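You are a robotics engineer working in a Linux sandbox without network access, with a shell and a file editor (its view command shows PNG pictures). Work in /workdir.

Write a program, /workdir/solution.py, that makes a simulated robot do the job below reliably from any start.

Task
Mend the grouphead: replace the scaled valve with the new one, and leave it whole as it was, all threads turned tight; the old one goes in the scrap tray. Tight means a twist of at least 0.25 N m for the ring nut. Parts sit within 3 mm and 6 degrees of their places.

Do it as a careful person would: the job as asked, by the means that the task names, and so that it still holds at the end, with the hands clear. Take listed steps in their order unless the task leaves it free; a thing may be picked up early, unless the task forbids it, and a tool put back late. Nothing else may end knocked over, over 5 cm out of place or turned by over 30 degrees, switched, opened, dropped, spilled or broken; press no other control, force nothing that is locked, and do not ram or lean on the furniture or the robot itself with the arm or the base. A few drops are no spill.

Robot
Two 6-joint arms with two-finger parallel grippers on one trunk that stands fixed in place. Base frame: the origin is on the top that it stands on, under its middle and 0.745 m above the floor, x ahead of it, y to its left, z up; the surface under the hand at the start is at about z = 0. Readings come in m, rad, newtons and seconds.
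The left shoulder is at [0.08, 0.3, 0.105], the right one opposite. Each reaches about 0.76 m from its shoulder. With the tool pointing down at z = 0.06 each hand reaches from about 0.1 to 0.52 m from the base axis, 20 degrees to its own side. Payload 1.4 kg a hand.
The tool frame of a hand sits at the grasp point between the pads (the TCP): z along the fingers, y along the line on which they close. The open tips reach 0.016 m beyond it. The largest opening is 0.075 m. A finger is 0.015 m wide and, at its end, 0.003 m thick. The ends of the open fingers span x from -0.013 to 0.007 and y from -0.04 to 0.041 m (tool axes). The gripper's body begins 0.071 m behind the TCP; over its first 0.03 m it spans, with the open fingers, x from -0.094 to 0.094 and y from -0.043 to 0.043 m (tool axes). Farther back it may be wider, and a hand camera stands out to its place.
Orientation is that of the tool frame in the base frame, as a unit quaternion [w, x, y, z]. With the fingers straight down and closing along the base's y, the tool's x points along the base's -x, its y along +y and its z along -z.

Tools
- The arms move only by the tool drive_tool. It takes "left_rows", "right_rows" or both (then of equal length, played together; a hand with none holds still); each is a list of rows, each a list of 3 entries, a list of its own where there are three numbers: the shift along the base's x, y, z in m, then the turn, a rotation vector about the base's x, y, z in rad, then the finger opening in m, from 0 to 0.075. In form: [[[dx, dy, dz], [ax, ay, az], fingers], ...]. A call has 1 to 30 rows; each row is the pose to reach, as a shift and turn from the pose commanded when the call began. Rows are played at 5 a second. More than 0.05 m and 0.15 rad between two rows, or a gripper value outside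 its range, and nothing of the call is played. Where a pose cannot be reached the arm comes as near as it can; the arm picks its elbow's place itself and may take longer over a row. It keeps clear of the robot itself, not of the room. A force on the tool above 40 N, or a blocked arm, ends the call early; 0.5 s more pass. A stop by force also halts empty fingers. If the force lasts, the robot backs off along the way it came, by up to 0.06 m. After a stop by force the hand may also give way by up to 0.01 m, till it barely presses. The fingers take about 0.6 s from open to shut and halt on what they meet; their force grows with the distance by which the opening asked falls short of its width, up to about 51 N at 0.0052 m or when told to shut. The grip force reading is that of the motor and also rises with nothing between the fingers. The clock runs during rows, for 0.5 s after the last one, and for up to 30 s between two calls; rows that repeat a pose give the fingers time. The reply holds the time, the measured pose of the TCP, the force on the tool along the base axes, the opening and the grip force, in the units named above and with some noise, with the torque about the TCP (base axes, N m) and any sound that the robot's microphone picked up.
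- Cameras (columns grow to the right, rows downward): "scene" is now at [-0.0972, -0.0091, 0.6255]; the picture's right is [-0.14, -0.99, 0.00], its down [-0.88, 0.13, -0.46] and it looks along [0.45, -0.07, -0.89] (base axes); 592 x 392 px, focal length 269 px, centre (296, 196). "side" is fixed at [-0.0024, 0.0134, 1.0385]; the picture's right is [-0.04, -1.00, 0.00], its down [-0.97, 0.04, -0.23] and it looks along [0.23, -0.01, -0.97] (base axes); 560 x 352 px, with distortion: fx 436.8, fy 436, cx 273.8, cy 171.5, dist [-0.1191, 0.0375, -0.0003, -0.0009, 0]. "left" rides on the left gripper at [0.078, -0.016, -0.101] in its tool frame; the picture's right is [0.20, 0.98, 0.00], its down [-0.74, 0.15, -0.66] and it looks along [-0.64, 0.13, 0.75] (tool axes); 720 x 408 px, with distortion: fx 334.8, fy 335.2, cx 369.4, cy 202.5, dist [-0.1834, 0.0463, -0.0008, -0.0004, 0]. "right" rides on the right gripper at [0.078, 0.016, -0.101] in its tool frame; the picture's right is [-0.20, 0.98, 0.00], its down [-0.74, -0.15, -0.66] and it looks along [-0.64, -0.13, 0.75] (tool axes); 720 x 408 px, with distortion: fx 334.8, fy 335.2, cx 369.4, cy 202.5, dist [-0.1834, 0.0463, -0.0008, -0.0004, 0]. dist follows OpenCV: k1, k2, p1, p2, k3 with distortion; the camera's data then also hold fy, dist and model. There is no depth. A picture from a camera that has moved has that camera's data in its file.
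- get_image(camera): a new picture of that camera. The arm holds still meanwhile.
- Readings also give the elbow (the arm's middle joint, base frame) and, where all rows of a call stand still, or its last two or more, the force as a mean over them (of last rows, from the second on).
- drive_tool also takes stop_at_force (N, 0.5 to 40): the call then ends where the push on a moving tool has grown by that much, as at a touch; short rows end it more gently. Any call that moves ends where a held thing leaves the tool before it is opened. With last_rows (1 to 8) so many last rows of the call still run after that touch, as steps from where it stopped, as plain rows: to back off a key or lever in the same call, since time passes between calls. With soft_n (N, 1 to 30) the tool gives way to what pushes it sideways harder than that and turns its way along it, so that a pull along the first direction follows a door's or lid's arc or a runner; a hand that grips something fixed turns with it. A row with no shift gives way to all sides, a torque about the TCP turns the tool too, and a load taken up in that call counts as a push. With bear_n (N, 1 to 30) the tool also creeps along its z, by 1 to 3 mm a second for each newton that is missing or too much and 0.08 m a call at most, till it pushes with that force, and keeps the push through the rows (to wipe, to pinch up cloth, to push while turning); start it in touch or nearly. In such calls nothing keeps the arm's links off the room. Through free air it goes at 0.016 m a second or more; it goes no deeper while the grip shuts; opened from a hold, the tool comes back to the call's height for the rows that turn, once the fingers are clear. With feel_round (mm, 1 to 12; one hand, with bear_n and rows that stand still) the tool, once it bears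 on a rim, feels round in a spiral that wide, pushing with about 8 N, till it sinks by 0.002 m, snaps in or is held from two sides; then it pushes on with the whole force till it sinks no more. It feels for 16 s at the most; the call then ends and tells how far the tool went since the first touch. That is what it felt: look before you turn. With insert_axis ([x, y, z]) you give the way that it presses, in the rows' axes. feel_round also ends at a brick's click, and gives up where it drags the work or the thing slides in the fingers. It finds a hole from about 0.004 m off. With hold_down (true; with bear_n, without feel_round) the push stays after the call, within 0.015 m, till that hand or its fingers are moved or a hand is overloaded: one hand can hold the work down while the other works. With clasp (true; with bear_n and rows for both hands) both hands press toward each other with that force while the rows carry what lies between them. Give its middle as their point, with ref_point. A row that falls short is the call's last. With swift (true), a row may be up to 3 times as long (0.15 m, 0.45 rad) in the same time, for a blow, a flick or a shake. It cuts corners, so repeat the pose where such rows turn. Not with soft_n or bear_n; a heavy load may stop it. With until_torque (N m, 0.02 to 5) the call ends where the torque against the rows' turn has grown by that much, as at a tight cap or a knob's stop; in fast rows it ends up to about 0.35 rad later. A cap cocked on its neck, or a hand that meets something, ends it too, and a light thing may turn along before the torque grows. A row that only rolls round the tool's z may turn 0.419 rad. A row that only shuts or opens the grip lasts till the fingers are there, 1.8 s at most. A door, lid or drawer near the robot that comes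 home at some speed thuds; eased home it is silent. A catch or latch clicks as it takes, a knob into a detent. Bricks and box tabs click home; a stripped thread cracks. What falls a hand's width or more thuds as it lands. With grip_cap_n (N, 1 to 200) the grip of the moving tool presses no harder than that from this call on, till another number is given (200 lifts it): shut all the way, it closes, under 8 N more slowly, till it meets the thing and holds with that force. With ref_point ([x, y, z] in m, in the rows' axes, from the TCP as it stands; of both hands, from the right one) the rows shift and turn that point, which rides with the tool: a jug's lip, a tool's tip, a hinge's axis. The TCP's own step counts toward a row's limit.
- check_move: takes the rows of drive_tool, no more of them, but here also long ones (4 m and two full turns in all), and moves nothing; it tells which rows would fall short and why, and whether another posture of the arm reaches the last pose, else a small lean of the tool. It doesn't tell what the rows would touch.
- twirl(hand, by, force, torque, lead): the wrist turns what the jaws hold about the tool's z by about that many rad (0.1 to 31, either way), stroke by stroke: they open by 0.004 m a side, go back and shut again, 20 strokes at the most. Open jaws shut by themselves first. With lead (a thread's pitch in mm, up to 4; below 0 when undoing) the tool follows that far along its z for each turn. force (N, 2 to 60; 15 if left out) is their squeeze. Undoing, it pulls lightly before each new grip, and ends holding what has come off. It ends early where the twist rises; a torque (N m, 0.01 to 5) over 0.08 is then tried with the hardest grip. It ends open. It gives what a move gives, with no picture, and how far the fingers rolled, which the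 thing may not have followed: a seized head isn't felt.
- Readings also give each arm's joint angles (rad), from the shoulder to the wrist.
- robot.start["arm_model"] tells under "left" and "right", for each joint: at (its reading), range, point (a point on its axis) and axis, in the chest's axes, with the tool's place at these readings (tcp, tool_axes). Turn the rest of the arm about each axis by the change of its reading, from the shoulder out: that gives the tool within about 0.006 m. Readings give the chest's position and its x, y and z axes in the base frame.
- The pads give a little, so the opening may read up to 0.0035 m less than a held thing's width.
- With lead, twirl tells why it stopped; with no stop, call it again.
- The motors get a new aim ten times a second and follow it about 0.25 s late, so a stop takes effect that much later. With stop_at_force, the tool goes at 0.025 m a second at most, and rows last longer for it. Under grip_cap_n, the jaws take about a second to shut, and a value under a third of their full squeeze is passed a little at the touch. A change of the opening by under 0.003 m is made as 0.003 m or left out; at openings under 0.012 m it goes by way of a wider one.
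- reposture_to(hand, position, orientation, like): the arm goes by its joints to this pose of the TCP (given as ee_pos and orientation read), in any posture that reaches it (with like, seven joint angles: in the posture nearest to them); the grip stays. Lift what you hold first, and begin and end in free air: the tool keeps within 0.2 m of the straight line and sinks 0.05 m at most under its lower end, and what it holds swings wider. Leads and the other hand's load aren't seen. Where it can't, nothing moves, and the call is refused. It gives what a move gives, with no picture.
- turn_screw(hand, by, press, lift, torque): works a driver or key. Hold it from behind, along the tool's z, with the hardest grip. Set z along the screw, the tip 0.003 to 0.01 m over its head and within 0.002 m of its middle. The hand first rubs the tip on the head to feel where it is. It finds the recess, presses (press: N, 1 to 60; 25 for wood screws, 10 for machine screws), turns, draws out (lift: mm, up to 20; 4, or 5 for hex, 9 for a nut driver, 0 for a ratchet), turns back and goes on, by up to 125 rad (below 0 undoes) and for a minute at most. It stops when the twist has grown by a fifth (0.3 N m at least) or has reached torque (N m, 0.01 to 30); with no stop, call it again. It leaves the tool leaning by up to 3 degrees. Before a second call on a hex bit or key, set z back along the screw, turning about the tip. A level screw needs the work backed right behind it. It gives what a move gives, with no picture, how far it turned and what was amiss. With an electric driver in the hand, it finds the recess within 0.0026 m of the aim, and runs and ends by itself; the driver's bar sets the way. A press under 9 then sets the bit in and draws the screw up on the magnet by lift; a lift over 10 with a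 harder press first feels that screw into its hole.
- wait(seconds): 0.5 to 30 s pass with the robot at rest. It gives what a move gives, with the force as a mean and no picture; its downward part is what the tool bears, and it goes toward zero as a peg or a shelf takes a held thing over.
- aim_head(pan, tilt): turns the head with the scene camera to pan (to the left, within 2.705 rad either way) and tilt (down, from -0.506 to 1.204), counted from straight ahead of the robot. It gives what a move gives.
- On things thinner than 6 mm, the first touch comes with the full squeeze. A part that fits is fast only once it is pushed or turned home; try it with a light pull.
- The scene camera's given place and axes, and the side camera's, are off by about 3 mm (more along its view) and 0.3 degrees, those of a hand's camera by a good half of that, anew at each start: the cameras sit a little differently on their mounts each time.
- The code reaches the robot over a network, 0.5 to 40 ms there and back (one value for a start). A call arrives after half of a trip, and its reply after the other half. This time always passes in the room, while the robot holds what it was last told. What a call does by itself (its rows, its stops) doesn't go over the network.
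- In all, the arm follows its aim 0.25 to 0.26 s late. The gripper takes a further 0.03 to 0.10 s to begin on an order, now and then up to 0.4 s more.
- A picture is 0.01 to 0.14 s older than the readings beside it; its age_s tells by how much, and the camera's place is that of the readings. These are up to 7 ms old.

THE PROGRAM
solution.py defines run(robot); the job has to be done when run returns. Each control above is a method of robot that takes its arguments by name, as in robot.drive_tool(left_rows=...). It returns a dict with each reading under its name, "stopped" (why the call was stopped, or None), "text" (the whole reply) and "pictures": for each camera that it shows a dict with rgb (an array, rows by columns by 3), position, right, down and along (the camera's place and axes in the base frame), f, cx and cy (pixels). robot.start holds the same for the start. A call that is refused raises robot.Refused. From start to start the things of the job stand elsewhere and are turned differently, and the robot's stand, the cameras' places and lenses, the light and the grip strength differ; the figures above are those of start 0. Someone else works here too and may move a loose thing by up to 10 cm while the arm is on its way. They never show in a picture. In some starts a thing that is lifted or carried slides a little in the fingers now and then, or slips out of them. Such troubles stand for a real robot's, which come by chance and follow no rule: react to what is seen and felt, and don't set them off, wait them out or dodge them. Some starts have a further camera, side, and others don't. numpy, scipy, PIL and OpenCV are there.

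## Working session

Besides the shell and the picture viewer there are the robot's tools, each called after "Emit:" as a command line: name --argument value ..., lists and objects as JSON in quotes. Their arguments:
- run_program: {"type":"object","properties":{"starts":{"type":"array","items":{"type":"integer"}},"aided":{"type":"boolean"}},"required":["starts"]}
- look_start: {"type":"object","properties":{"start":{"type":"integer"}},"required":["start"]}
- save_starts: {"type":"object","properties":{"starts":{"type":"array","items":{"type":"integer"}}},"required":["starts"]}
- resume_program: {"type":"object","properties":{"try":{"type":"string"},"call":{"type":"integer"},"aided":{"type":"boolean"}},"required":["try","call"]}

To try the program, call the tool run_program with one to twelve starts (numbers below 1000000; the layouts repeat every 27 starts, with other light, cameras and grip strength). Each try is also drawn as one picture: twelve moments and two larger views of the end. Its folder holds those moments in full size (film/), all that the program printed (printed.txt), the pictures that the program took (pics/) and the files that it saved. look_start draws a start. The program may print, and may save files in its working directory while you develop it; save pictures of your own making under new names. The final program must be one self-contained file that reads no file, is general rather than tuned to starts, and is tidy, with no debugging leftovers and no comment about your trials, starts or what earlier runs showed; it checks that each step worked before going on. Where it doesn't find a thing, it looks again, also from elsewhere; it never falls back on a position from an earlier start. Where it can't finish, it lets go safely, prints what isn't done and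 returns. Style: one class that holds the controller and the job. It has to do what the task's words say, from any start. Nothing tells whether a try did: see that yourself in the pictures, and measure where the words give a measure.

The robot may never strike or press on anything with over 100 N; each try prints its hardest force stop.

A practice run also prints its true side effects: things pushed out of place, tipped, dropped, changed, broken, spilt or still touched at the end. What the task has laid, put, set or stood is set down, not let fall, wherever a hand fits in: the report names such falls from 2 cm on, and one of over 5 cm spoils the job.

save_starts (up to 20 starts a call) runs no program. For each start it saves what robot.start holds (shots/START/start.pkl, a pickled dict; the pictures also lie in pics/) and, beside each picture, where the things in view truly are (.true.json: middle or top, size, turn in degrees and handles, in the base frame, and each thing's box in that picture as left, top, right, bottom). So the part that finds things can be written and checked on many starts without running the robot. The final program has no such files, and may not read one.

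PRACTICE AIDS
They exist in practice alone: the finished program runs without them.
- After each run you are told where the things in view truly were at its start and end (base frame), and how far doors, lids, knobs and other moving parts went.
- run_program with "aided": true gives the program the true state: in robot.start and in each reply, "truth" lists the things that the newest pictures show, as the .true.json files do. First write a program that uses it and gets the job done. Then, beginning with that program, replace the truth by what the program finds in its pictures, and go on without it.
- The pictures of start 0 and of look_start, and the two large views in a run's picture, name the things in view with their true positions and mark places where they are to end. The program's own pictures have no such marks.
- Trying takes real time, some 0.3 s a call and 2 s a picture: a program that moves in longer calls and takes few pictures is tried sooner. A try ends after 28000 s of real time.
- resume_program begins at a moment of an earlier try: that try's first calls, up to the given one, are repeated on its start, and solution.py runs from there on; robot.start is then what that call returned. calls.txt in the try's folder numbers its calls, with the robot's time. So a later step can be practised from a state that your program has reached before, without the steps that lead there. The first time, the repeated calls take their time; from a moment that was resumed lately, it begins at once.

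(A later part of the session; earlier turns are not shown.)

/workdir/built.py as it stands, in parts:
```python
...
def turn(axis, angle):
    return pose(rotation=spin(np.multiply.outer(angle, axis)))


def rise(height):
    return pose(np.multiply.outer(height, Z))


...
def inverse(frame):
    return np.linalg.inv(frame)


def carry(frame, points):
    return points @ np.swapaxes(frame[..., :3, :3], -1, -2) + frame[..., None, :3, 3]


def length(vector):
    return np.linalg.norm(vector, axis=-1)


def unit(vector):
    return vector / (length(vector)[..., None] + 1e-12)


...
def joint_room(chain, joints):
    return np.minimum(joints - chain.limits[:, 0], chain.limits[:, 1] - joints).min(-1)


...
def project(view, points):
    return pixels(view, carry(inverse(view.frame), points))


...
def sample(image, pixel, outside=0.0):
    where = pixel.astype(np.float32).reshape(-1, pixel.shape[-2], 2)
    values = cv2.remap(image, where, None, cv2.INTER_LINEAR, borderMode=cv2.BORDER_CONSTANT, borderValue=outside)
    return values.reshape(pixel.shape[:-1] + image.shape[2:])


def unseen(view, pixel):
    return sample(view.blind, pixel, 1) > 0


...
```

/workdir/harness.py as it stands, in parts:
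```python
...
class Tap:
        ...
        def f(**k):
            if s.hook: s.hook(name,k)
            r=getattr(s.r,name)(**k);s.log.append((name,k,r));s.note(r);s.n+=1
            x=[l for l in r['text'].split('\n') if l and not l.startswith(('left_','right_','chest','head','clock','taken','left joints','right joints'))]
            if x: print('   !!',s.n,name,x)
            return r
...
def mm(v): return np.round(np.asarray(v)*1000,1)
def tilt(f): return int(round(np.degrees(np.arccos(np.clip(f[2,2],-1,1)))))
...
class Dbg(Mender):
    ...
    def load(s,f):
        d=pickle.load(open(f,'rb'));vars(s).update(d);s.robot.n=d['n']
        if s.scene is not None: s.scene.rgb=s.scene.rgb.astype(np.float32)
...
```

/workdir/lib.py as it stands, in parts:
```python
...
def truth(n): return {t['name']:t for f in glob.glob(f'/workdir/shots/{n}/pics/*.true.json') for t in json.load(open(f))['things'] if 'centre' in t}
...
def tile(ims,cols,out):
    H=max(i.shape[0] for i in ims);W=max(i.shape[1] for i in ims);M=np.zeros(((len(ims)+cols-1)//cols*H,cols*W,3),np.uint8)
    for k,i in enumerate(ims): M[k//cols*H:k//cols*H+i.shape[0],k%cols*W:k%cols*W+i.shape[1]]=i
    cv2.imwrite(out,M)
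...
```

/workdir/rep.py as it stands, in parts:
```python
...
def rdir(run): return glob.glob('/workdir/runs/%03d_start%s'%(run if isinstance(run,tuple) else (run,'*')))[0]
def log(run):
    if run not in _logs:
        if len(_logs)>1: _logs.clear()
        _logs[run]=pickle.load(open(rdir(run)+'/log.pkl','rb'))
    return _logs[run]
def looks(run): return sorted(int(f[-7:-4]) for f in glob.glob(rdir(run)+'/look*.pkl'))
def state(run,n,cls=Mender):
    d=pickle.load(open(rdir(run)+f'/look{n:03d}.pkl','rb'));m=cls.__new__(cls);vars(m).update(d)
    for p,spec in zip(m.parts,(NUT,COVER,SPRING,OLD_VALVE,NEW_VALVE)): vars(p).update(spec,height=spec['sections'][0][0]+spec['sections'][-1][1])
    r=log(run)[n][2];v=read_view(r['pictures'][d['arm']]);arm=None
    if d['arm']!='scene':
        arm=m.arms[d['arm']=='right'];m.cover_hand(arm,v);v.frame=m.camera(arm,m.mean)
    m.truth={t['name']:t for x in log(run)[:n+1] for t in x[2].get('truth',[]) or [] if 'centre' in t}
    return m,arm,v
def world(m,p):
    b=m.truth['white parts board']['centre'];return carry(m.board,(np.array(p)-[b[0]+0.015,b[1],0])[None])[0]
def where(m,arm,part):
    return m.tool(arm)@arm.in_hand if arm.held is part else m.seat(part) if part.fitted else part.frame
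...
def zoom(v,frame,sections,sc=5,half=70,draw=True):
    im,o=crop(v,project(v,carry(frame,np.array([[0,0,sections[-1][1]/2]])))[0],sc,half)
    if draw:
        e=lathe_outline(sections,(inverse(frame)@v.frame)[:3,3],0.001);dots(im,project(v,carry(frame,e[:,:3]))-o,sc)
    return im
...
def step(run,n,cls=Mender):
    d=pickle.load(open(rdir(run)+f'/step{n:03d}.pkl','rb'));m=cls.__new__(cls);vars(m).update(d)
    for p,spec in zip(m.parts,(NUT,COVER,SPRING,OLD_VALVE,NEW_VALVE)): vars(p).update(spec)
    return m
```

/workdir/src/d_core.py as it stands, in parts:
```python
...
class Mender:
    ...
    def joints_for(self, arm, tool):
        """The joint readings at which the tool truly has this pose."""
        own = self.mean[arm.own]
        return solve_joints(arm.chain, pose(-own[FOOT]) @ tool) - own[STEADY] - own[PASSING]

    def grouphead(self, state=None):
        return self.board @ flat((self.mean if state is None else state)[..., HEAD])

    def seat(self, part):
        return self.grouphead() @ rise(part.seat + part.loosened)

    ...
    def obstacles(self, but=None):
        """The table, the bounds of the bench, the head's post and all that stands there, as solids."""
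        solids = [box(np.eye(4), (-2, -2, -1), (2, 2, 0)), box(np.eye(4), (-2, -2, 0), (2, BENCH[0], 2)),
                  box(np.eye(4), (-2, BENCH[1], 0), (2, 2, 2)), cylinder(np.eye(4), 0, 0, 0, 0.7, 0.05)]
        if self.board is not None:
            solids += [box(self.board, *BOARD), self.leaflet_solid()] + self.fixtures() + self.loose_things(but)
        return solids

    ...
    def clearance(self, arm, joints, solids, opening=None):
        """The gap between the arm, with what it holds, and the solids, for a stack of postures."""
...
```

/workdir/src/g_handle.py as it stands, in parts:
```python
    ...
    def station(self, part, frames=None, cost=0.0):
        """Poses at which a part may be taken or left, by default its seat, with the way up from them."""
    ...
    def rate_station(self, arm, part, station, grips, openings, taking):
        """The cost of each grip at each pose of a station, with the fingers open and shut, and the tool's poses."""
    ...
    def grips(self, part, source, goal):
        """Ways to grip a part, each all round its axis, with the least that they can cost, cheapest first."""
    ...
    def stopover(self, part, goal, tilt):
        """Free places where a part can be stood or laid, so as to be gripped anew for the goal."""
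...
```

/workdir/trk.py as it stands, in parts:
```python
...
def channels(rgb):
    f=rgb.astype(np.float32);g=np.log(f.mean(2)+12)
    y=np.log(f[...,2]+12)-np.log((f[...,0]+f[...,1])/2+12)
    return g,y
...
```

View /workdir/runs/020_start5/film.png

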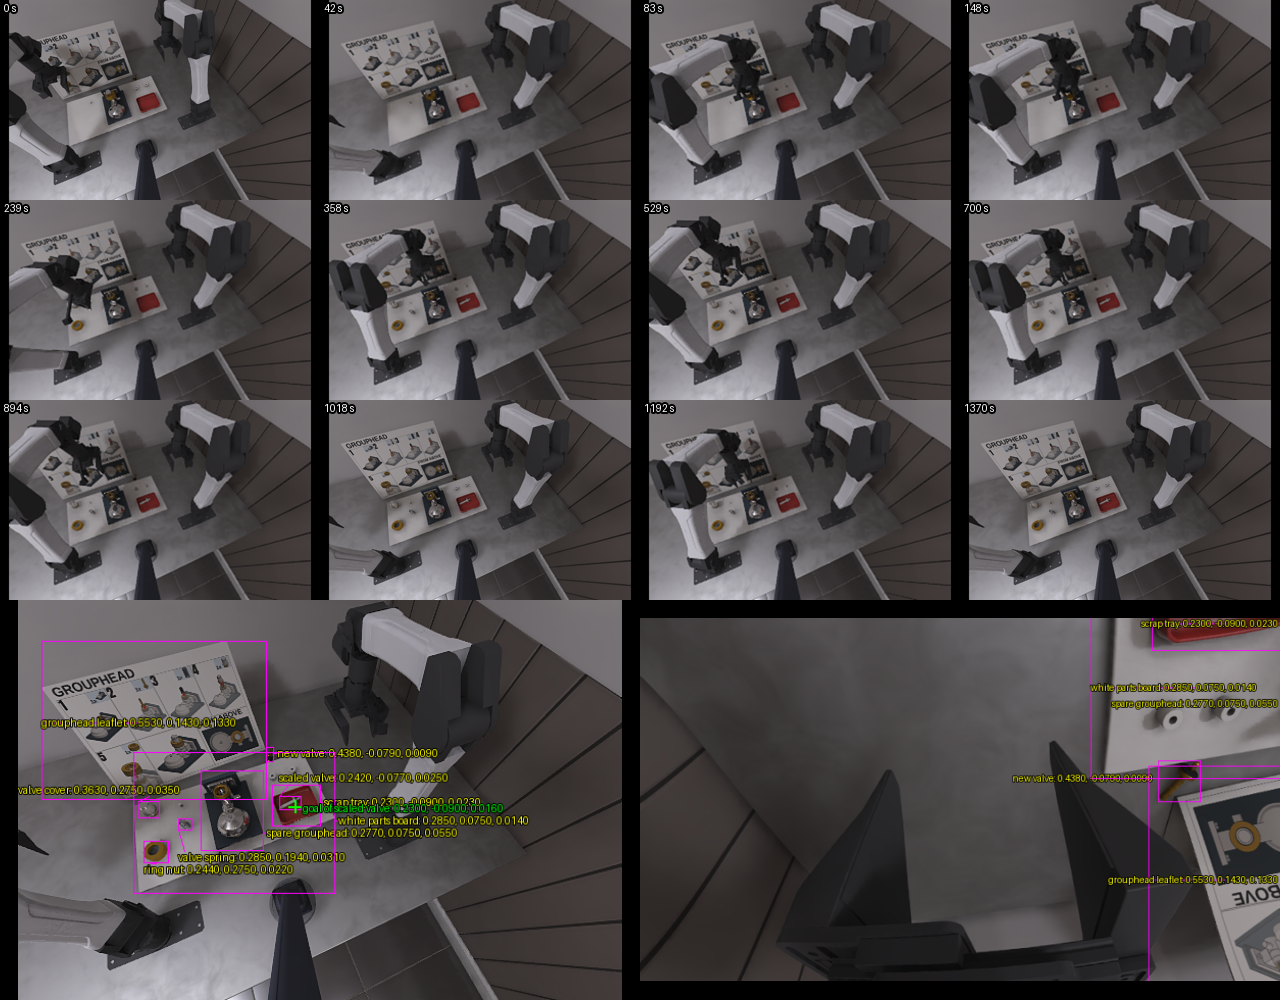

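```bash
cd /workdir; cat > t.py <<'E'
from rep import *
for S,n,n0 in((5,146,122),(2,142,119)):
  m=step((20,S),n);p=m.new_valve;p.frame=step((20,S),n0).new_valve.frame;print(p.frame)
  src=m.station(p,p.frame)
  goal=m.stopover(p,m.station(p),0.0);print(goal.cost,goal.frames[:,:3,3])
  for arm in m.arms:
    for g in m.grips(p,src,goal):
      a,t=m.rate_station(arm,p,src,g.frames,(g.gape,g.width),True)
      b,_=m.rate_station(arm,p,goal,g.frames,(g.width+RELEASE,g.width),False)
      c,_=m.rate_station(arm,p,m.station(p),g.frames,(g.width+RELEASE,g.width),False)
      if a.min()<np.inf: print(arm.name,'lean',180-tilt(g.frames[0]),g.gape,round(g.extra,2),round(a.min(),2),round(b.min(),2),round(c.min(),2))
E
python t.py | head -100
```

```text
[[-0.1119  0.4301  0.8958  0.4136]
 [ 0.0711  0.9027 -0.4244 -0.0691]
 [-0.9912  0.0162 -0.1316  0.0119]
 [ 0.      0.      0.      1.    ]]
[0.5324] [[0.2064 0.1911 0.012 ]]
[[-0.4041 -0.3281  0.8538  0.3852]
 [-0.1512  0.9446  0.2914 -0.0556]
 [-0.9021 -0.0113 -0.4313  0.0305]
 [ 0.      0.      0.      1.    ]]
[0.4759] [[0.2063 0.2492 0.012 ]]
```

```bash
cd /workdir; cat > t.py <<'E'
from rep import *
for S,n,n0 in((5,146,122),(2,142,119)):
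  m=step((20,S),n);p=m.new_valve;p.frame=step((20,S),n0).new_valve.frame
  src=m.station(p,p.frame);solids=m.obstacles(but=p)
  print(m.arms[0].chain.limits.T)
  for arm in m.arms:
    for lean in (0.6,0.9,1.2,1.5,1.8):
      for back in (0.009,0.012):
        fr=rise(0.056)@rise(-back)@ROUND@turn(Y,-lean)@DOWNWARD@rise(-back)
        tools=p.frame@fr;ok=(np.abs(tools[:,2,1])<0.2)&(tools[:,2,2]<0.1)
        for t in tools[ok]:
          if abs(t[2,1])>0.1: continue
          J=m.joints_for(arm,np.array([t,rise(0.04)@t]));room=joint_room(arm.chain,J)
          g=[m.clearance(arm,J[:1],[s],0.022)[0] for s in solids]
          print(arm.name,lean,back,'pitch',180-tilt(t),'room',room.round(2),J[0].round(2),'gap',mm(min(g)),np.argmin(g))
E
python t.py | head -100
```

```text
[[-2.5831 -1.5359  0.0349 -1.5359  0.0349 -2.0595]
 [ 3.0194  2.0595  3.0543  1.5359  3.1067  2.0595]]
left 0.6 0.009 pitch 63 room [-1.55 -1.61] [ 0.66  2.22 -1.    3.09  1.32  0.18] gap -106.1 0
left 0.6 0.012 pitch 63 room [-1.56 -1.61] [ 0.66  2.22 -1.    3.09  1.32  0.18] gap -105.7 0
left 0.9 0.009 pitch 46 room [-1.34 -1.4 ] [ 0.67  2.13 -1.    2.88  1.36  0.24] gap -86.3 0
left 0.9 0.012 pitch 46 room [-1.35 -1.4 ] [ 0.67  2.12 -1.    2.88  1.36  0.24] gap -85.6 0
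left 1.2 0.009 pitch 29 room [-1.13 -1.18] [ 0.68  2.04 -1.    2.66  1.41  0.29] gap -67.1 0
left 1.2 0.012 pitch 29 room [-1.13 -1.19] [ 0.68  2.04 -1.    2.67  1.41  0.29] gap -66.0 0
left 1.5 0.009 pitch 12 room [-1.04 -1.04] [ 0.7   1.97 -1.    2.44  1.48  0.33] gap -60.1 4
left 1.5 0.012 pitch 12 room [-1.04 -1.04] [ 0.7   1.97 -1.    2.45  1.48  0.33] gap -60.5 4
left 1.8 0.009 pitch 6 room [-1.04 -1.04] [ 0.72  1.92 -1.    2.21  1.56  0.35] gap -61.6 6
left 1.8 0.012 pitch 6 room [-1.04 -1.04] [ 0.72  1.91 -1.    2.22  1.56  0.35] gap -61.4 6
right 0.6 0.009 pitch 63 room [-1.34 -1.41] [ 0.24  2.2  -0.99  2.88  0.91  0.34] gap -105.9 0
right 0.6 0.012 pitch 63 room [-1.35 -1.41] [ 0.24  2.19 -0.99  2.88  0.91  0.34] gap -105.3 0
right 0.9 0.009 pitch 46 room [-1.13 -1.2 ] [ 0.26  2.08 -0.99  2.67  1.02  0.53] gap -80.1 0
right 0.9 0.012 pitch 46 room [-1.13 -1.2 ] [ 0.26  2.08 -0.99  2.67  1.02  0.53] gap -79.1 0
right 1.2 0.009 pitch 29 room [-1.03 -1.03] [ 0.3   1.98 -0.99  2.49  1.18  0.68] gap -55.5 0
right 1.2 0.012 pitch 29 room [-1.03 -1.03] [ 0.3   1.97 -0.99  2.49  1.18  0.68] gap -54.1 0
right 1.5 0.009 pitch 12 room [ 0.11 -0.09] [0.36 1.03 0.76 1.43 1.37 0.8 ] gap -27.4 5
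right 1.5 0.012 pitch 12 room [ 0.11 -0.09] [0.37 1.02 0.77 1.43 1.37 0.81] gap -28.4 5
right 1.8 0.009 pitch 6 room [0.47 0.33] [0.45 0.75 1.21 1.06 1.59 0.89] gap -23.8 5
right 1.8 0.012 pitch 6 room [0.47 0.32] [0.45 0.74 1.22 1.07 1.59 0.9 ] gap -25.2 5
[[-2.5831 -1.5359  0.0349 -1.5359  0.0349 -2.0595]
 [ 3.0194  2.0595  3.0543  1.5359  3.1067  2.0595]]
left 0.6 0.009 pitch 81 room [-1.57 -1.63] [ 0.53  2.32 -1.01  3.11  0.79  0.14] gap -130.8 0
left 0.6 0.012 pitch 81 room [-1.57 -1.64] [ 0.52  2.32 -1.01  3.11  0.79  0.14] gap -130.3 0
left 0.9 0.009 pitch 64 room [-1.29 -1.35] [ 0.53  2.2  -1.01  2.82  0.88  0.43] gap -105.5 0
left 0.9 0.012 pitch 64 room [-1.29 -1.35] [ 0.53  2.19 -1.01  2.83  0.88  0.43] gap -104.6 0
left 1.2 0.009 pitch 47 room [-1.06 -1.13] [ 0.55  2.08 -1.01  2.6   1.02  0.66] gap -80.6 0
left 1.2 0.012 pitch 47 room [-1.07 -1.13] [ 0.55  2.08 -1.01  2.6   1.02  0.66] gap -79.4 0
left 1.5 0.009 pitch 30 room [-1.04 -1.04] [ 0.6   1.99 -1.01  2.42  1.21  0.83] gap -64.5 8
left 1.5 0.012 pitch 30 room [-1.04 -1.04] [ 0.6   1.98 -1.01  2.43  1.21  0.83] gap -65.1 8
left 1.8 0.009 pitch 12 room [-1.04 -1.04] [ 0.66  1.91 -1.01  2.29  1.43  0.95] gap -61.4 8
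left 1.8 0.012 pitch 12 room [-1.04 -1.04] [ 0.67  1.9  -1.01  2.3   1.43  0.95] gap -61.1 6
right 0.6 0.009 pitch 81 room [-1.75 -1.81] [ 0.52  2.32 -0.99  3.28  1.39  0.1 ] gap -128.3 0
right 0.6 0.012 pitch 81 room [-1.75 -1.81] [ 0.52  2.32 -0.99  3.29  1.39  0.1 ] gap -127.8 0
right 0.9 0.009 pitch 64 room [-1.55 -1.61] [ 0.52  2.21 -0.99  3.09  1.41  0.15] gap -106.3 0
right 0.9 0.012 pitch 64 room [-1.56 -1.62] [ 0.52  2.21 -0.99  3.09  1.41  0.15] gap -105.5 0
right 1.2 0.009 pitch 47 room [-1.36 -1.42] [ 0.53  2.11 -0.99  2.89  1.44  0.2 ] gap -83.3 0
right 1.2 0.012 pitch 47 room [-1.36 -1.42] [ 0.53  2.1  -0.99  2.9   1.44  0.2 ] gap -82.1 0
right 1.5 0.009 pitch 30 room [-1.16 -1.22] [ 0.54  2.01 -0.99  2.69  1.48  0.24] gap -60.2 0
right 1.5 0.012 pitch 30 room [-1.16 -1.23] [ 0.54  2.   -0.99  2.7   1.48  0.24] gap -58.6 0
right 1.8 0.009 pitch 12 room [-1.03 -1.03] [ 0.56  1.92 -0.99  2.49  1.53  0.28] gap -38.5 0
right 1.8 0.012 pitch 12 room [-1.03 -1.03] [ 0.56  1.91 -0.99  2.49  1.53  0.28] gap -36.4 0
```

```bash
cd /workdir; cat > t.py <<'E'
from rep import *
for S,n in((3,164),(10,205),(20,178)):
  m=step((20,S),n);arm=[a for a in m.arms if a.held][0];p=arm.held;st=m.station(p)
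  tools=st.frames[0]@ROUND@inverse(arm.in_hand);solids=m.obstacles(but=p)
  J=m.joints_for(arm,rise(np.array([0,st.lift]))@tools[:,None]);room=joint_room(arm.chain,J).min(1);i=room.argmax()
  print(S,p.name,'lean',180-tilt(arm.in_hand),mm(arm.in_hand[:3,3]),room[i].round(3),J[i].round(2),mm(m.clearance(arm,J[i],solids,arm.width+RELEASE)))
ims=[]
for n in (196,211,213,215):
  m,arm,v=state((20,0),n);f=where(m,arm,m.spring) if n==196 else m.seat(m.spring)
  ims.append(zoom(v,f,m.spring.sections,4,70,False));ims.append(zoom(v,f,m.spring.sections,4,70))
tile(ims[::2]+ims[1::2],4,'tmp/a.png')
E
python t.py
```

```text
3 new valve lean 5 [ 4.7  0.  52.6] 0.104 [[0.73 0.31 1.51 1.25 1.53 0.05]
 [0.73 0.33 1.31 1.43 1.53 0.05]] [ 0.4 45.4]
10 valve spring lean 15 [ 9.4  0.  32.8] 0.162 [[ 0.86  0.55  1.14  1.13  1.56 -0.02]
 [ 0.86  0.62  0.83  1.37  1.56 -0.02]] [ 0.2 29.6]
20 valve spring lean 10 [ 4.8 -0.  32.5] 0.118 [[0.76 0.48 1.26 1.19 1.56 0.08]
 [0.76 0.52 0.98 1.42 1.56 0.08]] [-0.7 28.8]
```

View /workdir/tmp/a.png

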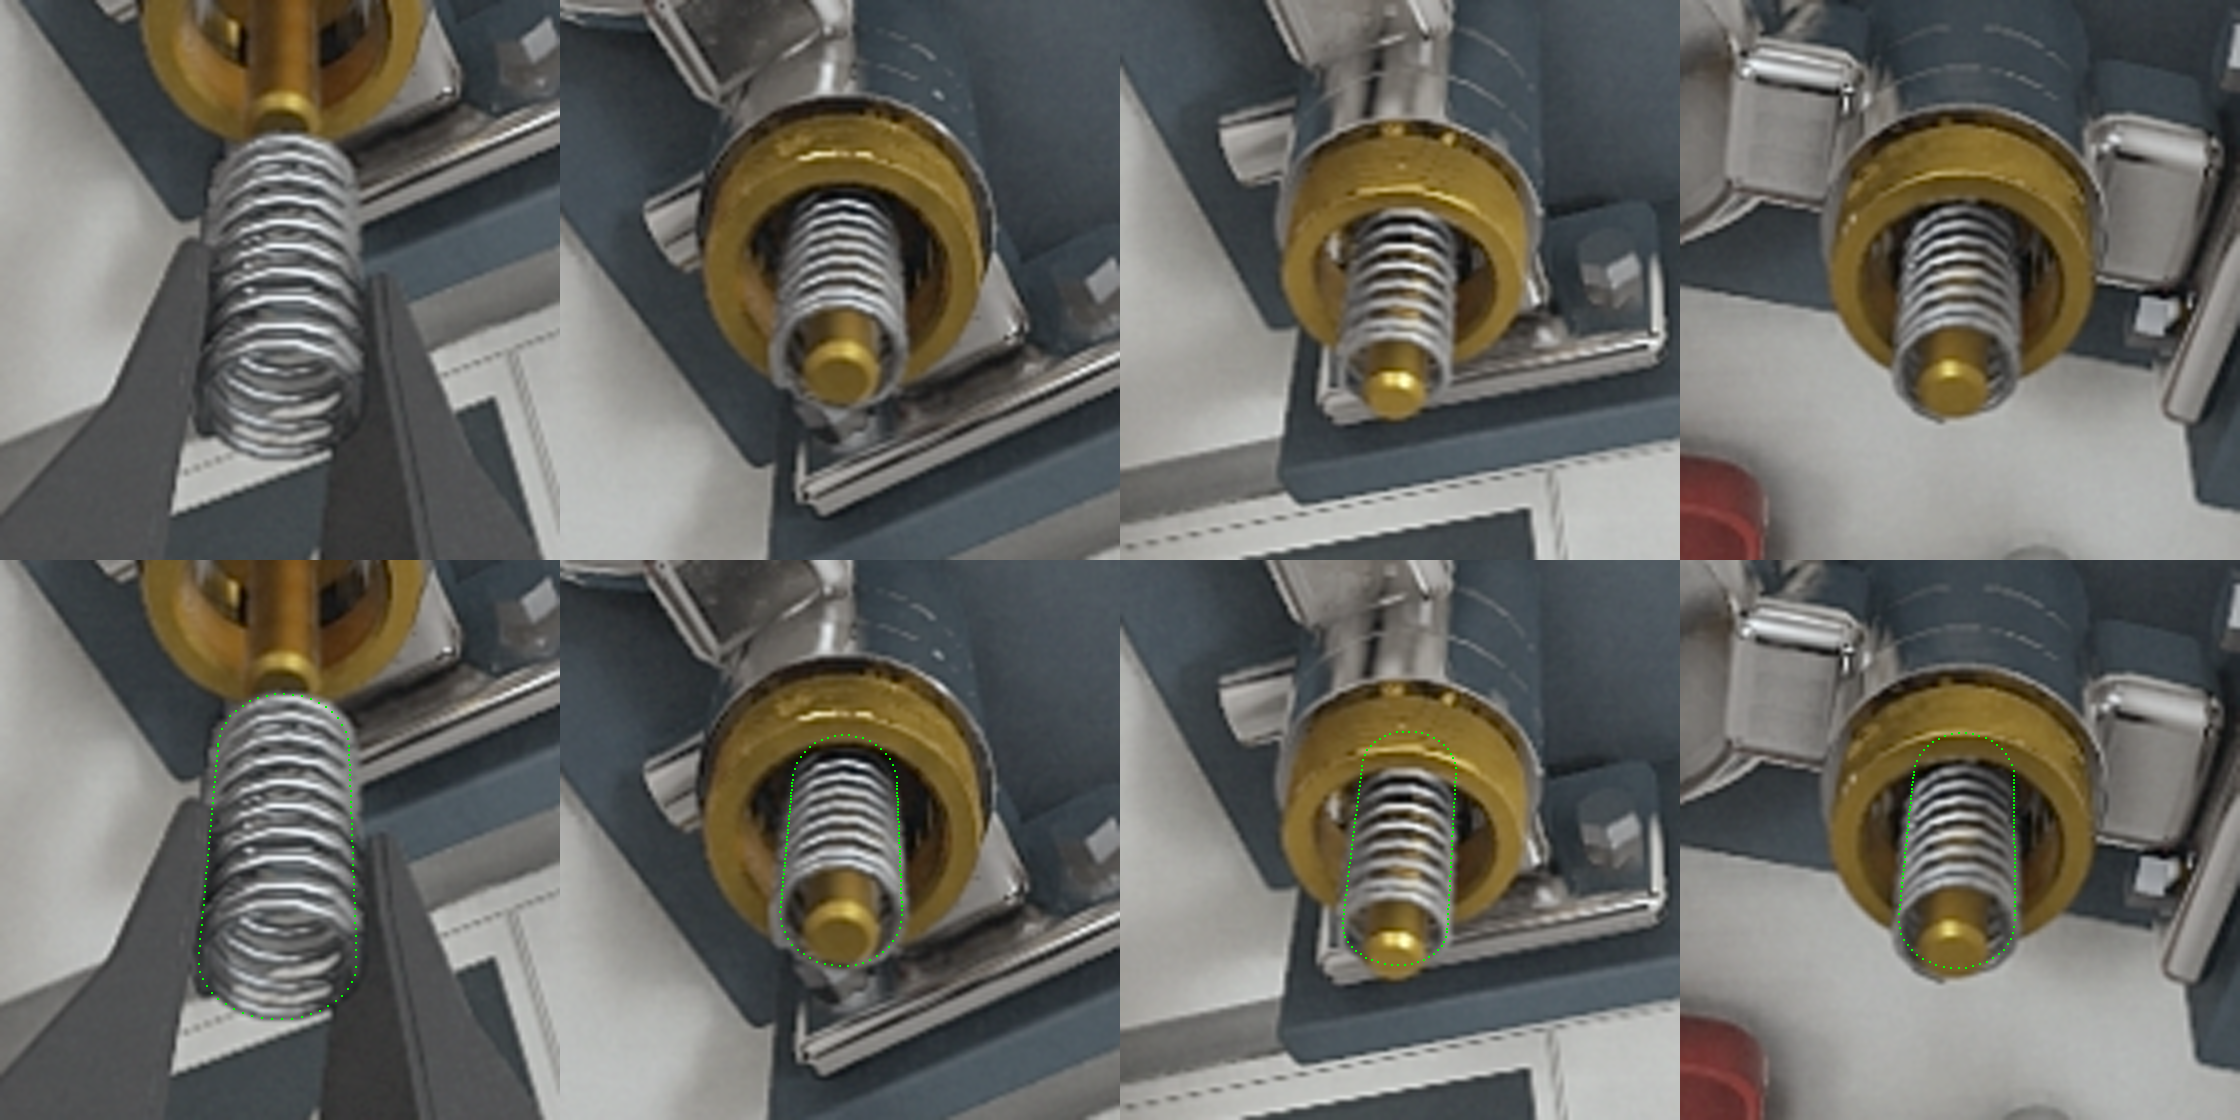

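```bash
cd /workdir; for s in 3 10 20; do grep -B9 -m1 "cannot be set" runs/020_start$s/dbg.txt | cut -c1-170; done; cat > t.py <<'E'
from rep import *
for S,n in((3,164),(10,205),(20,178)):
  m=step((20,S),n);arm=[a for a in m.arms if a.held][0];L=log((20,S));h=arm.name
  for i in range(n-7,n+1):
    k=L[i][1];r=L[i][2]
    if L[i][0]=='drive_tool': print(i,len(k[h+'_rows']),mm(k[h+'_rows'][-1][0]),k[h+'_rows'][-1][2],r[h+'_ee_pos'],r[h+'_opening'],r[h+'_ft_force'])
E
python t.py
```

```text
  look 153 right ok=True found [94. 54.] [1. 1.] jump [-0.1  1.   0. ] [-0.1 -0.3  0.2] head [0.  0.1 0.2]
  look 155 right ok=True found [46. 29.] [0.79 1.  ] jump [ 0.8 -1.3  0.1] [ 0.1 -0.3 -0.4] head [0.1 0.1 0.7]
 near 155 scaled valve [231.2 -92.5  34.6] merit 1.49 [236.4 -82.3  25.7] err [-0.1  0.2  0.7] tilt 98/99 17s
== step 155 put_in new valve
 plan new valve: left cost 0.51 lean 5 pitch 5 gape 0.044 inhand [ 5.  -0.  55.8] 0.1s
  look 158 left ok=True found [62. 27.] [0.95 0.96] jump [0.3 0.1 0.1] [-0. -0. -0.] head [-0.2  0.3 -0.7]
 confirm 158 new valve 60/72 moved [ 0.6 -0.2 -0.1] before err [ 0.3  0.2 -0.2] tilt 1/0 after err [ 1.   0.  -0.3] tilt 1/0
  settle 160 n=2 miss [-0.8  0.4 -2.9]
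  settle 162 n=2 miss [-0.2 -0.3 -0.4]
Mishap: the new valve cannot be set down there as it is held
 lower 191 new valve n=8 miss [-0.1  0.5  0.8] F [3.0, 2.8, 3.4]
  look 195 right ok=True found [47. 88.] [0.81 0.86] jump [ 0.1 -0.6 -0.3] [-0.1  0.  -0.1] head [ 0.2 -0.4  2.3]
 on_stack 195 new valve views 1 merit 0.71 [ 0.1 -0.1 -0. ] err [ 0.1 -0.2 -0. ] tilt 1/0
== step 195 put_in valve spring
 plan valve spring: right cost 0.62 lean 15 pitch 15 gape 0.052 inhand [ 9.9 -0.  35.7] 0.3s
  look 198 right ok=True found [36. 45.] [0.9  0.78] jump [ 1.9 -1.9 -2.8] [-0.5 -0.  -0.1] head [ 0.3 -0.2 -2.4]
 confirm 198 valve spring 35/60 moved [ 0.5 -1.2  0.2] before err [-1.3  1.8  0. ] tilt 0/0 after err [-0.8  0.7  0.2] tilt 1/0
  settle 200 n=2 miss [-0.3  0.6  1.7]
  settle 203 n=3 miss [-0.3  0.7  0.2]
Mishap: the valve spring cannot be set down there as it is held
 lower 167 new valve n=7 miss [-0.1  0.7  1.9] F [3.3, 3.3, 3.1]
  look 171 right ok=True found [49. 90.] [0.86 0.9 ] jump [-0.4 -0.3 -1.3] [-0.3  0.1  0.1] head [ 0.2 -0.2  3.2]
 on_stack 171 new valve views 1 merit 0.78 [ 0.4 -0.4 -0. ] err [ 1.5  0.7 -0. ] tilt 0/0
== step 171 put_in valve spring
 plan valve spring: left cost 0.57 lean 10 pitch 10 gape 0.052 inhand [ 6.6  0.  36.4] 0.3s
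  look 174 left ok=True found [65. 73.] [0.94 0.95] jump [ 1.2 -0.1  2.2] [-0.2 -0.1  0.2] head [ 0.2 -0.4  2.6]
 confirm 174 valve spring 53/60 moved [0.6 0.7 0.4] before err [ 0.4 -0.4  0. ] tilt 0/0 after err [1.  0.2 0.4] tilt 1/0
  settle 175 n=1 miss [-0.3 -1.5 -0.6]
  settle 176 n=1 miss [-0.1  0.4 -0.3]
Mishap: the valve spring cannot be set down there as it is held
157 16 [ 163.5 -357.2  -44.1] 0.044 [0.3963, 0.0935, 0.1063] 0.0445 [-4.2, 1.7, -1.9]
159 3 [ -4.2   1.5 -12. ] 0.044 [0.3951, 0.0938, 0.0864] 0.0445 [4.4, -1.2, 0.7]
160 2 [-4.6  2.1  1.9] 0.044 [0.3938, 0.0938, 0.0883] 0.0445 [4.8, -2.6, 0.4]
161 3 [  5.1  -1.6 -24.3] 0.044 [0.3949, 0.0935, 0.0677] 0.0445 [5.8, -2.3, 1.3]
162 2 [ -1.3  -0.2 -11.6] 0.044 [0.3944, 0.0931, 0.0657] 0.0445 [-0.3, 1.2, 1.2]
163 2 [0. 0. 0.] 0.0 [0.3945, 0.0926, 0.0629] 0.0076 [-0.6, 1.3, 0.4]
164 6 [ 0.1 -0.  43.3] 0.0 [0.3946, 0.0921, 0.103] 0.0076 [-3.2, 1.9, -2.1]
199 3 [ 3.5 -0.6 -3.7] 0.0524 [0.292, 0.1566, 0.0773] 0.0525 [2.8, 5.6, 2.1]
200 2 [0.1 0.1 3.4] 0.0524 [0.2917, 0.1569, 0.0824] 0.0525 [3.1, 7.1, 1.4]
201 4 [  0.2   0.4 -27.3] 0.0524 [0.2913, 0.1564, 0.0539] 0.0525 [1.8, 6.1, 1.3]
202 2 [ 1.  -0.2  4.2] 0.0524 [0.292, 0.1561, 0.0598] 0.0525 [0.4, 1.9, -1.0]
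203 2 [  0.   -0.7 -16.9] 0.0524 [0.2922, 0.1569, 0.0555] 0.0525 [0.8, 1.7, 1.8]
204 2 [0. 0. 0.] 0.0 [0.2927, 0.1566, 0.0522] 0.0159 [-0.1, 0.7, 0.4]
205 5 [-0.6 -1.2 39.4] 0.0 [0.2938, 0.1567, 0.0933] 0.0159 [-1.9, -4.2, -1.5]Traceback (most recent call last):
  File "/workdir/t.py", line 6, in <module>
    if L[i][0]=='drive_tool': print(i,len(k[h+'_rows']),mm(k[h+'_rows'][-1][0]),k[h+'_rows'][-1][2],r[h+'_ee_pos'],r[h+'_opening'],r[h+'_ft_force'])
                                          ~^^^^^^^^^^^
KeyError: 'left_rows'
```

```bash
cd /workdir; cat > t.py <<'E'
from rep import *
for S in (3,10,20,0):
  L=log((20,S));prev=L[0][2];out=[]
  for i,(n,k,r) in enumerate(L):
    if 'clock' not in r: continue
    if n=='drive_tool':
      h='left' if 'left_rows' in k else 'right';rows=k[h+'_rows']
      if length(np.array(rows[-1][0]))<1e-6 and r[h+'_opening']<0.04 and prev[h+'_opening']>0.012:
        dj=(np.array(r[h+'_joint angles'])-prev[h+'_joint angles'])[JOINTS]*1000
        print(S,i,'shut' if rows[-1][2]==0 else 'open',r[h+'_opening'],mm(np.array(r[h+'_ee_pos'])-prev[h+'_ee_pos']),dj.round(0))
    prev=r
E
python t.py
```

```text
3 106 shut 0.0255 [ 1.2 -1.  -2.2] [-1.  7.  0. -5. -4. -2.]
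3 121 shut 0.0163 [-1.1 -1.2 -0.3] [ 0. -1.  4. -3. -9. -3.]
3 129 open 0.0346 [-0.9  0.5 -3.5] [  0.   0.  14. -14.   0.  -3.]
3 142 shut 0.0076 [0.1 0.  1.6] [ 0. -1.  0. -2.  0.  3.]
3 163 shut 0.0076 [ 0.1 -0.5 -2.8] [ 2.  5.  3. -7.  2.  0.]
10 121 shut 0.0252 [ 0.9  0.6 -0.2] [ 0.  0.  0. -1.  1. -5.]
10 136 shut 0.0159 [-0.1  0.1  2.8] [  4. -16.  14. -14.   3.  -7.]
10 144 open 0.0348 [-0.9 -1.3 -3.9] [  0.  -2.  20. -10.   0.  -5.]
10 155 shut 0.0075 [-0.2  0.2  0.2] [ 0.  0.  0.  0. -5.  0.]
10 173 shut 0.0075 [ 0.   0.3 -2.6] [  2.   2.   9. -10.   0.   0.]
10 204 shut 0.0159 [ 0.5 -0.3 -3.3] [ 0.  8. -6.  3. -3. -7.]
10 214 open 0.0348 [ 0.1 -0.3 -4.3] [  0.  -2.  18. -14.   2.   0.]
20 98 shut 0.0253 [-0.4  0.9 -0.4] [  0. -13.  19. -14.   2.  -5.]
20 117 shut 0.0163 [0.  0.8 1.7] [  0. -10.   8.  -7.   0.  -2.]
20 125 open 0.0343 [ 0.1 -0.2  1. ] [ 2. -2. -2.  1.  2.  0.]
20 135 shut 0.0077 [ 0.3 -0.4 -0.6] [-2.  2. -2.  2. -3. -5.]
20 155 shut 0.0079 [ 0.3  0.1 -1.7] [ 0.  3.  2. -3.  2. -2.]
20 177 shut 0.0164 [-0.2  1.1 -3.9] [  0.   2.  12. -14.   7.   1.]
20 184 open 0.0344 [-0.3  0.3 -2.4] [  0.   2.   8. -10.  -2.   3.]
0 108 shut 0.0254 [ 0.4 -0.5 -1.9] [ 2.  7.  0. -4.  2.  0.]
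0 123 shut 0.0164 [-0.1  0.   0.1] [1. 0. 0. 0. 0. 1.]
0 131 open 0.0343 [-0.1  0.   0.4] [ 2. -1.  0.  2.  1. -2.]
0 143 shut 0.0078 [-0.9  0.3  0.4] [ 2. -3.  7. -7. -1. -5.]
0 166 shut 0.0078 [ 0.2 -0.4 -0.3] [ 0.  2.  0. -3.  4.  5.]
0 192 shut 0.0164 [-0.5  0.1 -1.6] [3. 7. 0. 0. 5. 4.]
0 208 open 0.0343 [-0.1  0.1  0.1] [0. 0. 0. 2. 2. 2.]
```

```bash
cd /workdir; cat > t.py <<'E'
from rep import *
for S in (3,10):
  L=log((20,S));prev=L[0][2];last=None
  for i,(n,k,r) in enumerate(L):
    if 'clock' not in r: continue
    if n=='drive_tool':
      h='left' if 'left_rows' in k else 'right';rows=k[h+'_rows']
      if last and last!=h:
        dj=(np.array(r[last+'_joint angles'])-prev[last+'_joint angles'])[JOINTS]*1000
        print(S,i,'idle',last,mm(np.array(r[last+'_ee_pos'])-prev[last+'_ee_pos']),dj.round(0))
      if length(np.array(rows[-1][0]))<1e-6 and (r[h+'_opening']>0.04 or prev[h+'_opening']<0.012):
        dj=(np.array(r[h+'_joint angles'])-prev[h+'_joint angles'])[JOINTS]*1000
        print(S,i,'shut' if rows[-1][2]==0 else 'open',prev[h+'_opening'],r[h+'_opening'],mm(np.array(r[h+'_ee_pos'])-prev[h+'_ee_pos']),dj.round(0))
      last=h
    prev=r
E
python t.py
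```

```text
3 4 idle right [-0.2  0.  -0.1] [ 0.  0.  0.  0.  0. -2.]
3 9 idle left [0.1 0.1 0.2] [0. 0. 0. 0. 0. 0.]
3 16 idle right [-0.3 -0.1  0. ] [ 0. -2.  0.  0.  0.  0.]
3 29 shut 0.0749 0.0471 [0.8 0.2 0. ] [ 0.  0.  2. -4.  5. -3.]
3 32 open 0.0467 0.0749 [ 0.   0.  -0.1] [0. 0. 0. 0. 0. 2.]
3 37 shut 0.0749 0.0475 [ 0.5 -0.4 -0.3] [ 0.  0.  2. -3.  0. -4.]
3 40 open 0.0475 0.0749 [ 0.2 -0.1  0.1] [ 0. -2.  0.  0. -2.  6.]
3 46 shut 0.0749 0.0471 [-0.1  0.4 -0.1] [ 0. -3.  4. -3.  2.  0.]
3 49 open 0.0471 0.0749 [ 0.2 -0.2  0. ] [2. 0. 0. 1. 2. 8.]
3 54 shut 0.0749 0.0471 [-0.2 -0.2 -0.4] [ 0.  0.  3. -2.  2. -2.]
3 57 open 0.0471 0.0749 [ 0.  -0.1 -0.1] [0. 0. 0. 0. 2. 0.]
3 62 shut 0.0749 0.0475 [0.1 0.  0.1] [ 0.  0.  1. -2.  0. -2.]
3 67 open 0.0475 0.0745 [ 0.4 -0.3  0. ] [ 0. -2.  1. -4.  0.  3.]
3 72 shut 0.0745 0.0471 [ 0.8 -0.6  0.1] [ 0.  0.  2. -4.  0. -3.]
3 77 open 0.0467 0.0749 [0.  0.1 0.1] [0. 0. 0. 0. 0. 2.]
3 89 shut 0.0749 0.0475 [-0.3 -0.1  0.5] [ 0. -2.  0.  0. -2. -2.]
3 98 open 0.0475 0.0654 [-0.1 -0.1  0.3] [-2.  0. -2.  2. -2. -1.]
3 114 open 0.0255 0.0433 [ 0.6  0.2 -4.6] [ -2.  11.   7. -14.   0.   2.]
3 132 idle left [0.1 0.1 0. ] [ 0.  0. -2.  0.  0.  0.]
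3 150 open 0.0076 0.0258 [-0.3 -0.3 -2.4] [  0.   0.   9. -11.   2.   0.]
3 157 idle right [ 0.2 -0.1  0.2] [-1. -2. -2.  0. -1.  0.]
3 171 open 0.0076 0.0258 [ 1.5 -0.5 -2.2] [-5. 13.  0. -7. -2. -2.]
10 4 idle right [-0.1 -0.1 -0.1] [0. 0. 0. 0. 0. 0.]
10 9 idle left [-0.2 -0.1 -0.1] [ 0.  0.  1.  0.  0. -2.]
10 31 shut 0.0749 0.0473 [0.5 0.4 2.6] [ 0. -2. -3.  0.  0.  0.]
10 34 open 0.0473 0.0749 [-0.3  0.1 -0.1] [ 0.  0.  2.  0. -2. -9.]
10 40 shut 0.0749 0.0471 [-0.6 -0.2 -1. ] [  0.  11. -12.  12.   2.   0.]
10 43 open 0.0468 0.0749 [-0.4 -0.1 -0.6] [0. 0. 1. 0. 0. 0.]
10 49 shut 0.0749 0.0473 [-0.1 -0.2 -1.4] [ 0.  1.  3. -2.  0.  0.]
10 52 open 0.0473 0.0749 [ 0.3 -0.4 -0.1] [ 0.  0.  0.  1.  0. -2.]
10 57 shut 0.0749 0.0473 [-0.3 -0.4  0.9] [ 2. -3.  0.  0.  2. -3.]
10 60 open 0.0471 0.0749 [-0.6  0.  -0.6] [ 0. -2.  5. -2.  0.  0.]
10 67 shut 0.0749 0.0471 [-0.2  0.4 -0.6] [ 2.  2.  0. -2.  0. -3.]
10 70 open 0.0468 0.0749 [-1.3 -0.9 -0.7] [ 2. -6. 14. -3.  0. -2.]
10 76 shut 0.0749 0.0473 [-0.1  0.   0. ] [0. 0. 0. 0. 0. 1.]
10 81 open 0.0471 0.0749 [-0.2  0.  -0.2] [0. 0. 2. 0. 2. 0.]
10 87 shut 0.0749 0.0473 [0.6 0.1 0.6] [ 0. -4.  4. -4.  2.  6.]
10 92 open 0.0473 0.0749 [ 0.5 -0.1  2.1] [  0. -10.   9.  -8.   0.   0.]
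10 97 idle right [-0.2 -0.2 -0.1] [0. 0. 0. 0. 0. 0.]
10 105 shut 0.0749 0.0476 [0.2 0.2 0. ] [-2.  0.  0.  2.  1.  0.]
10 114 open 0.0476 0.0645 [ 0.4 -0.5 -2.6] [  4.   0.  11. -16.   3.   5.]
10 129 open 0.0252 0.0434 [ 1.7  0.1 -2.8] [  0.   2.   7. -15.   1.  -1.]
10 132 idle left [0.3 0.3 0.1] [-2. -2. -2. -2.  2.  0.]
10 163 open 0.0075 0.0255 [ 0.  -0.4  1. ] [ 2. -2. -2.  6.  1.  0.]
10 192 open 0.0075 0.0213 [ 0.  -0.2  0.1] [ 0. -3.  5. -3.  5.  5.]
10 194 open 0.0255 0.0746 [ 0.2  0.3 -0.9] [-1.  7. -9.  5. -2.  0.]
```

```bash
cd /workdir; cat > t.py <<'E'
from rep import *
ims=[]
for run in [(19,1),(20,0),(20,2),(20,3),(20,5),(20,10),(20,20)]:
  for n in looks(run):
    if n<80 or n>290: continue
    d=pickle.load(open(rdir(run)+f'/look{n:03d}.pkl','rb'));P=d['parts']
    if d['arm']=='scene' or P[1].fitted or not (P[3].fitted or P[4].fitted) or any(a.held for a in d['arms']): continue
    m,arm,v=state(run,n);f=m.grouphead();eye=(inverse(f)@v.frame)[:3,3]
    if length(eye-0.11*Z)>0.2: continue
    z=np.arange(0.098,0.1101,0.0004);side=unit(eye*[1,1,0])
    pts=carry(f,z[:,None]*Z+0.007*side);px=project(v,pts)
    if unseen(v,px).any(): continue
    t=m.truth.get('valve spring');there=t is not None and length(world(m,t['centre'])[:2]-f[:2,3])<0.01
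    g=sample(v.channels[DARK],px);b=sample(v.channels[BRASS],px);s=sample(v.channels[STRIPED],px)
    tip=sample(v.channels[BRASS],project(v,carry(f,0.122*Z[None])))[0]
    print(run,n,'spring' if there else '-     ','new' if P[4].fitted else 'old',f'dist {length(eye-0.11*Z):.2f} brass {np.median(b):.2f} tip {tip:.2f} stripes {s.mean():.2f} rough {np.abs(g[4:]-g[:-4]).mean():.2f}')
E
python t.py | sort -k4,5
```

```text
(19, 1) 181 -      new dist 0.17 brass -0.65 tip -0.95 stripes -0.05 rough 0.11
(20, 0) 186 -      new dist 0.16 brass -0.79 tip -0.82 stripes -0.10 rough 0.03
(20, 0) 189 -      new dist 0.17 brass -0.82 tip -0.99 stripes -0.04 rough 0.12
(20, 10) 195 -      new dist 0.16 brass -0.49 tip -0.80 stripes -0.10 rough 0.03
(20, 20) 171 -      new dist 0.16 brass -0.57 tip -0.98 stripes -0.06 rough 0.04
(20, 20) 174 -      new dist 0.20 brass -0.75 tip -0.79 stripes -0.07 rough 0.12
(19, 1) 123 -      old dist 0.15 brass -0.13 tip -0.13 stripes -0.11 rough 0.05
(20, 0) 136 -      old dist 0.15 brass -0.09 tip -0.07 stripes -0.01 rough 0.07
(20, 10) 147 -      old dist 0.14 brass -0.02 tip -0.02 stripes -0.01 rough 0.08
(20, 2) 122 -      old dist 0.15 brass -0.03 tip -0.02 stripes -0.12 rough 0.06
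(20, 20) 130 -      old dist 0.14 brass -0.15 tip -0.17 stripes -0.01 rough 0.07
(20, 3) 134 -      old dist 0.14 brass -0.07 tip -0.06 stripes -0.01 rough 0.08
(20, 5) 126 -      old dist 0.14 brass -0.02 tip -0.02 stripes -0.04 rough 0.09
(20, 0) 211 spring new dist 0.17 brass -0.05 tip -0.78 stripes -0.60 rough 0.72
(20, 0) 213 spring new dist 0.20 brass -0.11 tip -0.87 stripes -0.60 rough 0.96
(20, 0) 215 spring new dist 0.18 brass -0.08 tip -0.87 stripes -0.60 rough 0.80
(20, 0) 238 spring new dist 0.19 brass -0.18 tip -1.27 stripes -0.60 rough 0.52
(20, 0) 241 spring new dist 0.18 brass -0.22 tip -0.71 stripes -0.60 rough 0.70
(20, 0) 247 spring new dist 0.20 brass -0.13 tip -0.59 stripes -0.58 rough 0.52
(20, 0) 267 spring new dist 0.15 brass -0.16 tip -0.88 stripes -0.60 rough 0.96
(20, 0) 281 spring new dist 0.19 brass -0.08 tip -0.90 stripes -0.60 rough 0.82
(20, 0) 286 spring new dist 0.18 brass -0.05 tip -0.85 stripes -0.60 rough 0.70
(19, 1) 108 spring old dist 0.17 brass -0.12 tip -0.10 stripes -0.60 rough 0.66
(20, 0) 120 spring old dist 0.17 brass 0.00 tip -0.02 stripes -0.60 rough 0.68
(20, 10) 133 spring old dist 0.17 brass 0.02 tip -0.00 stripes -0.56 rough 0.33
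(20, 2) 107 spring old dist 0.17 brass 0.01 tip -0.02 stripes -0.60 rough 0.70
(20, 20) 111 spring old dist 0.17 brass -0.11 tip -0.15 stripes -0.60 rough 0.51
(20, 3) 118 spring old dist 0.17 brass -0.06 tip -0.10 stripes -0.46 rough 0.27
(20, 5) 109 spring old dist 0.17 brass 0.04 tip 0.01 stripes -0.60 rough 0.57
```

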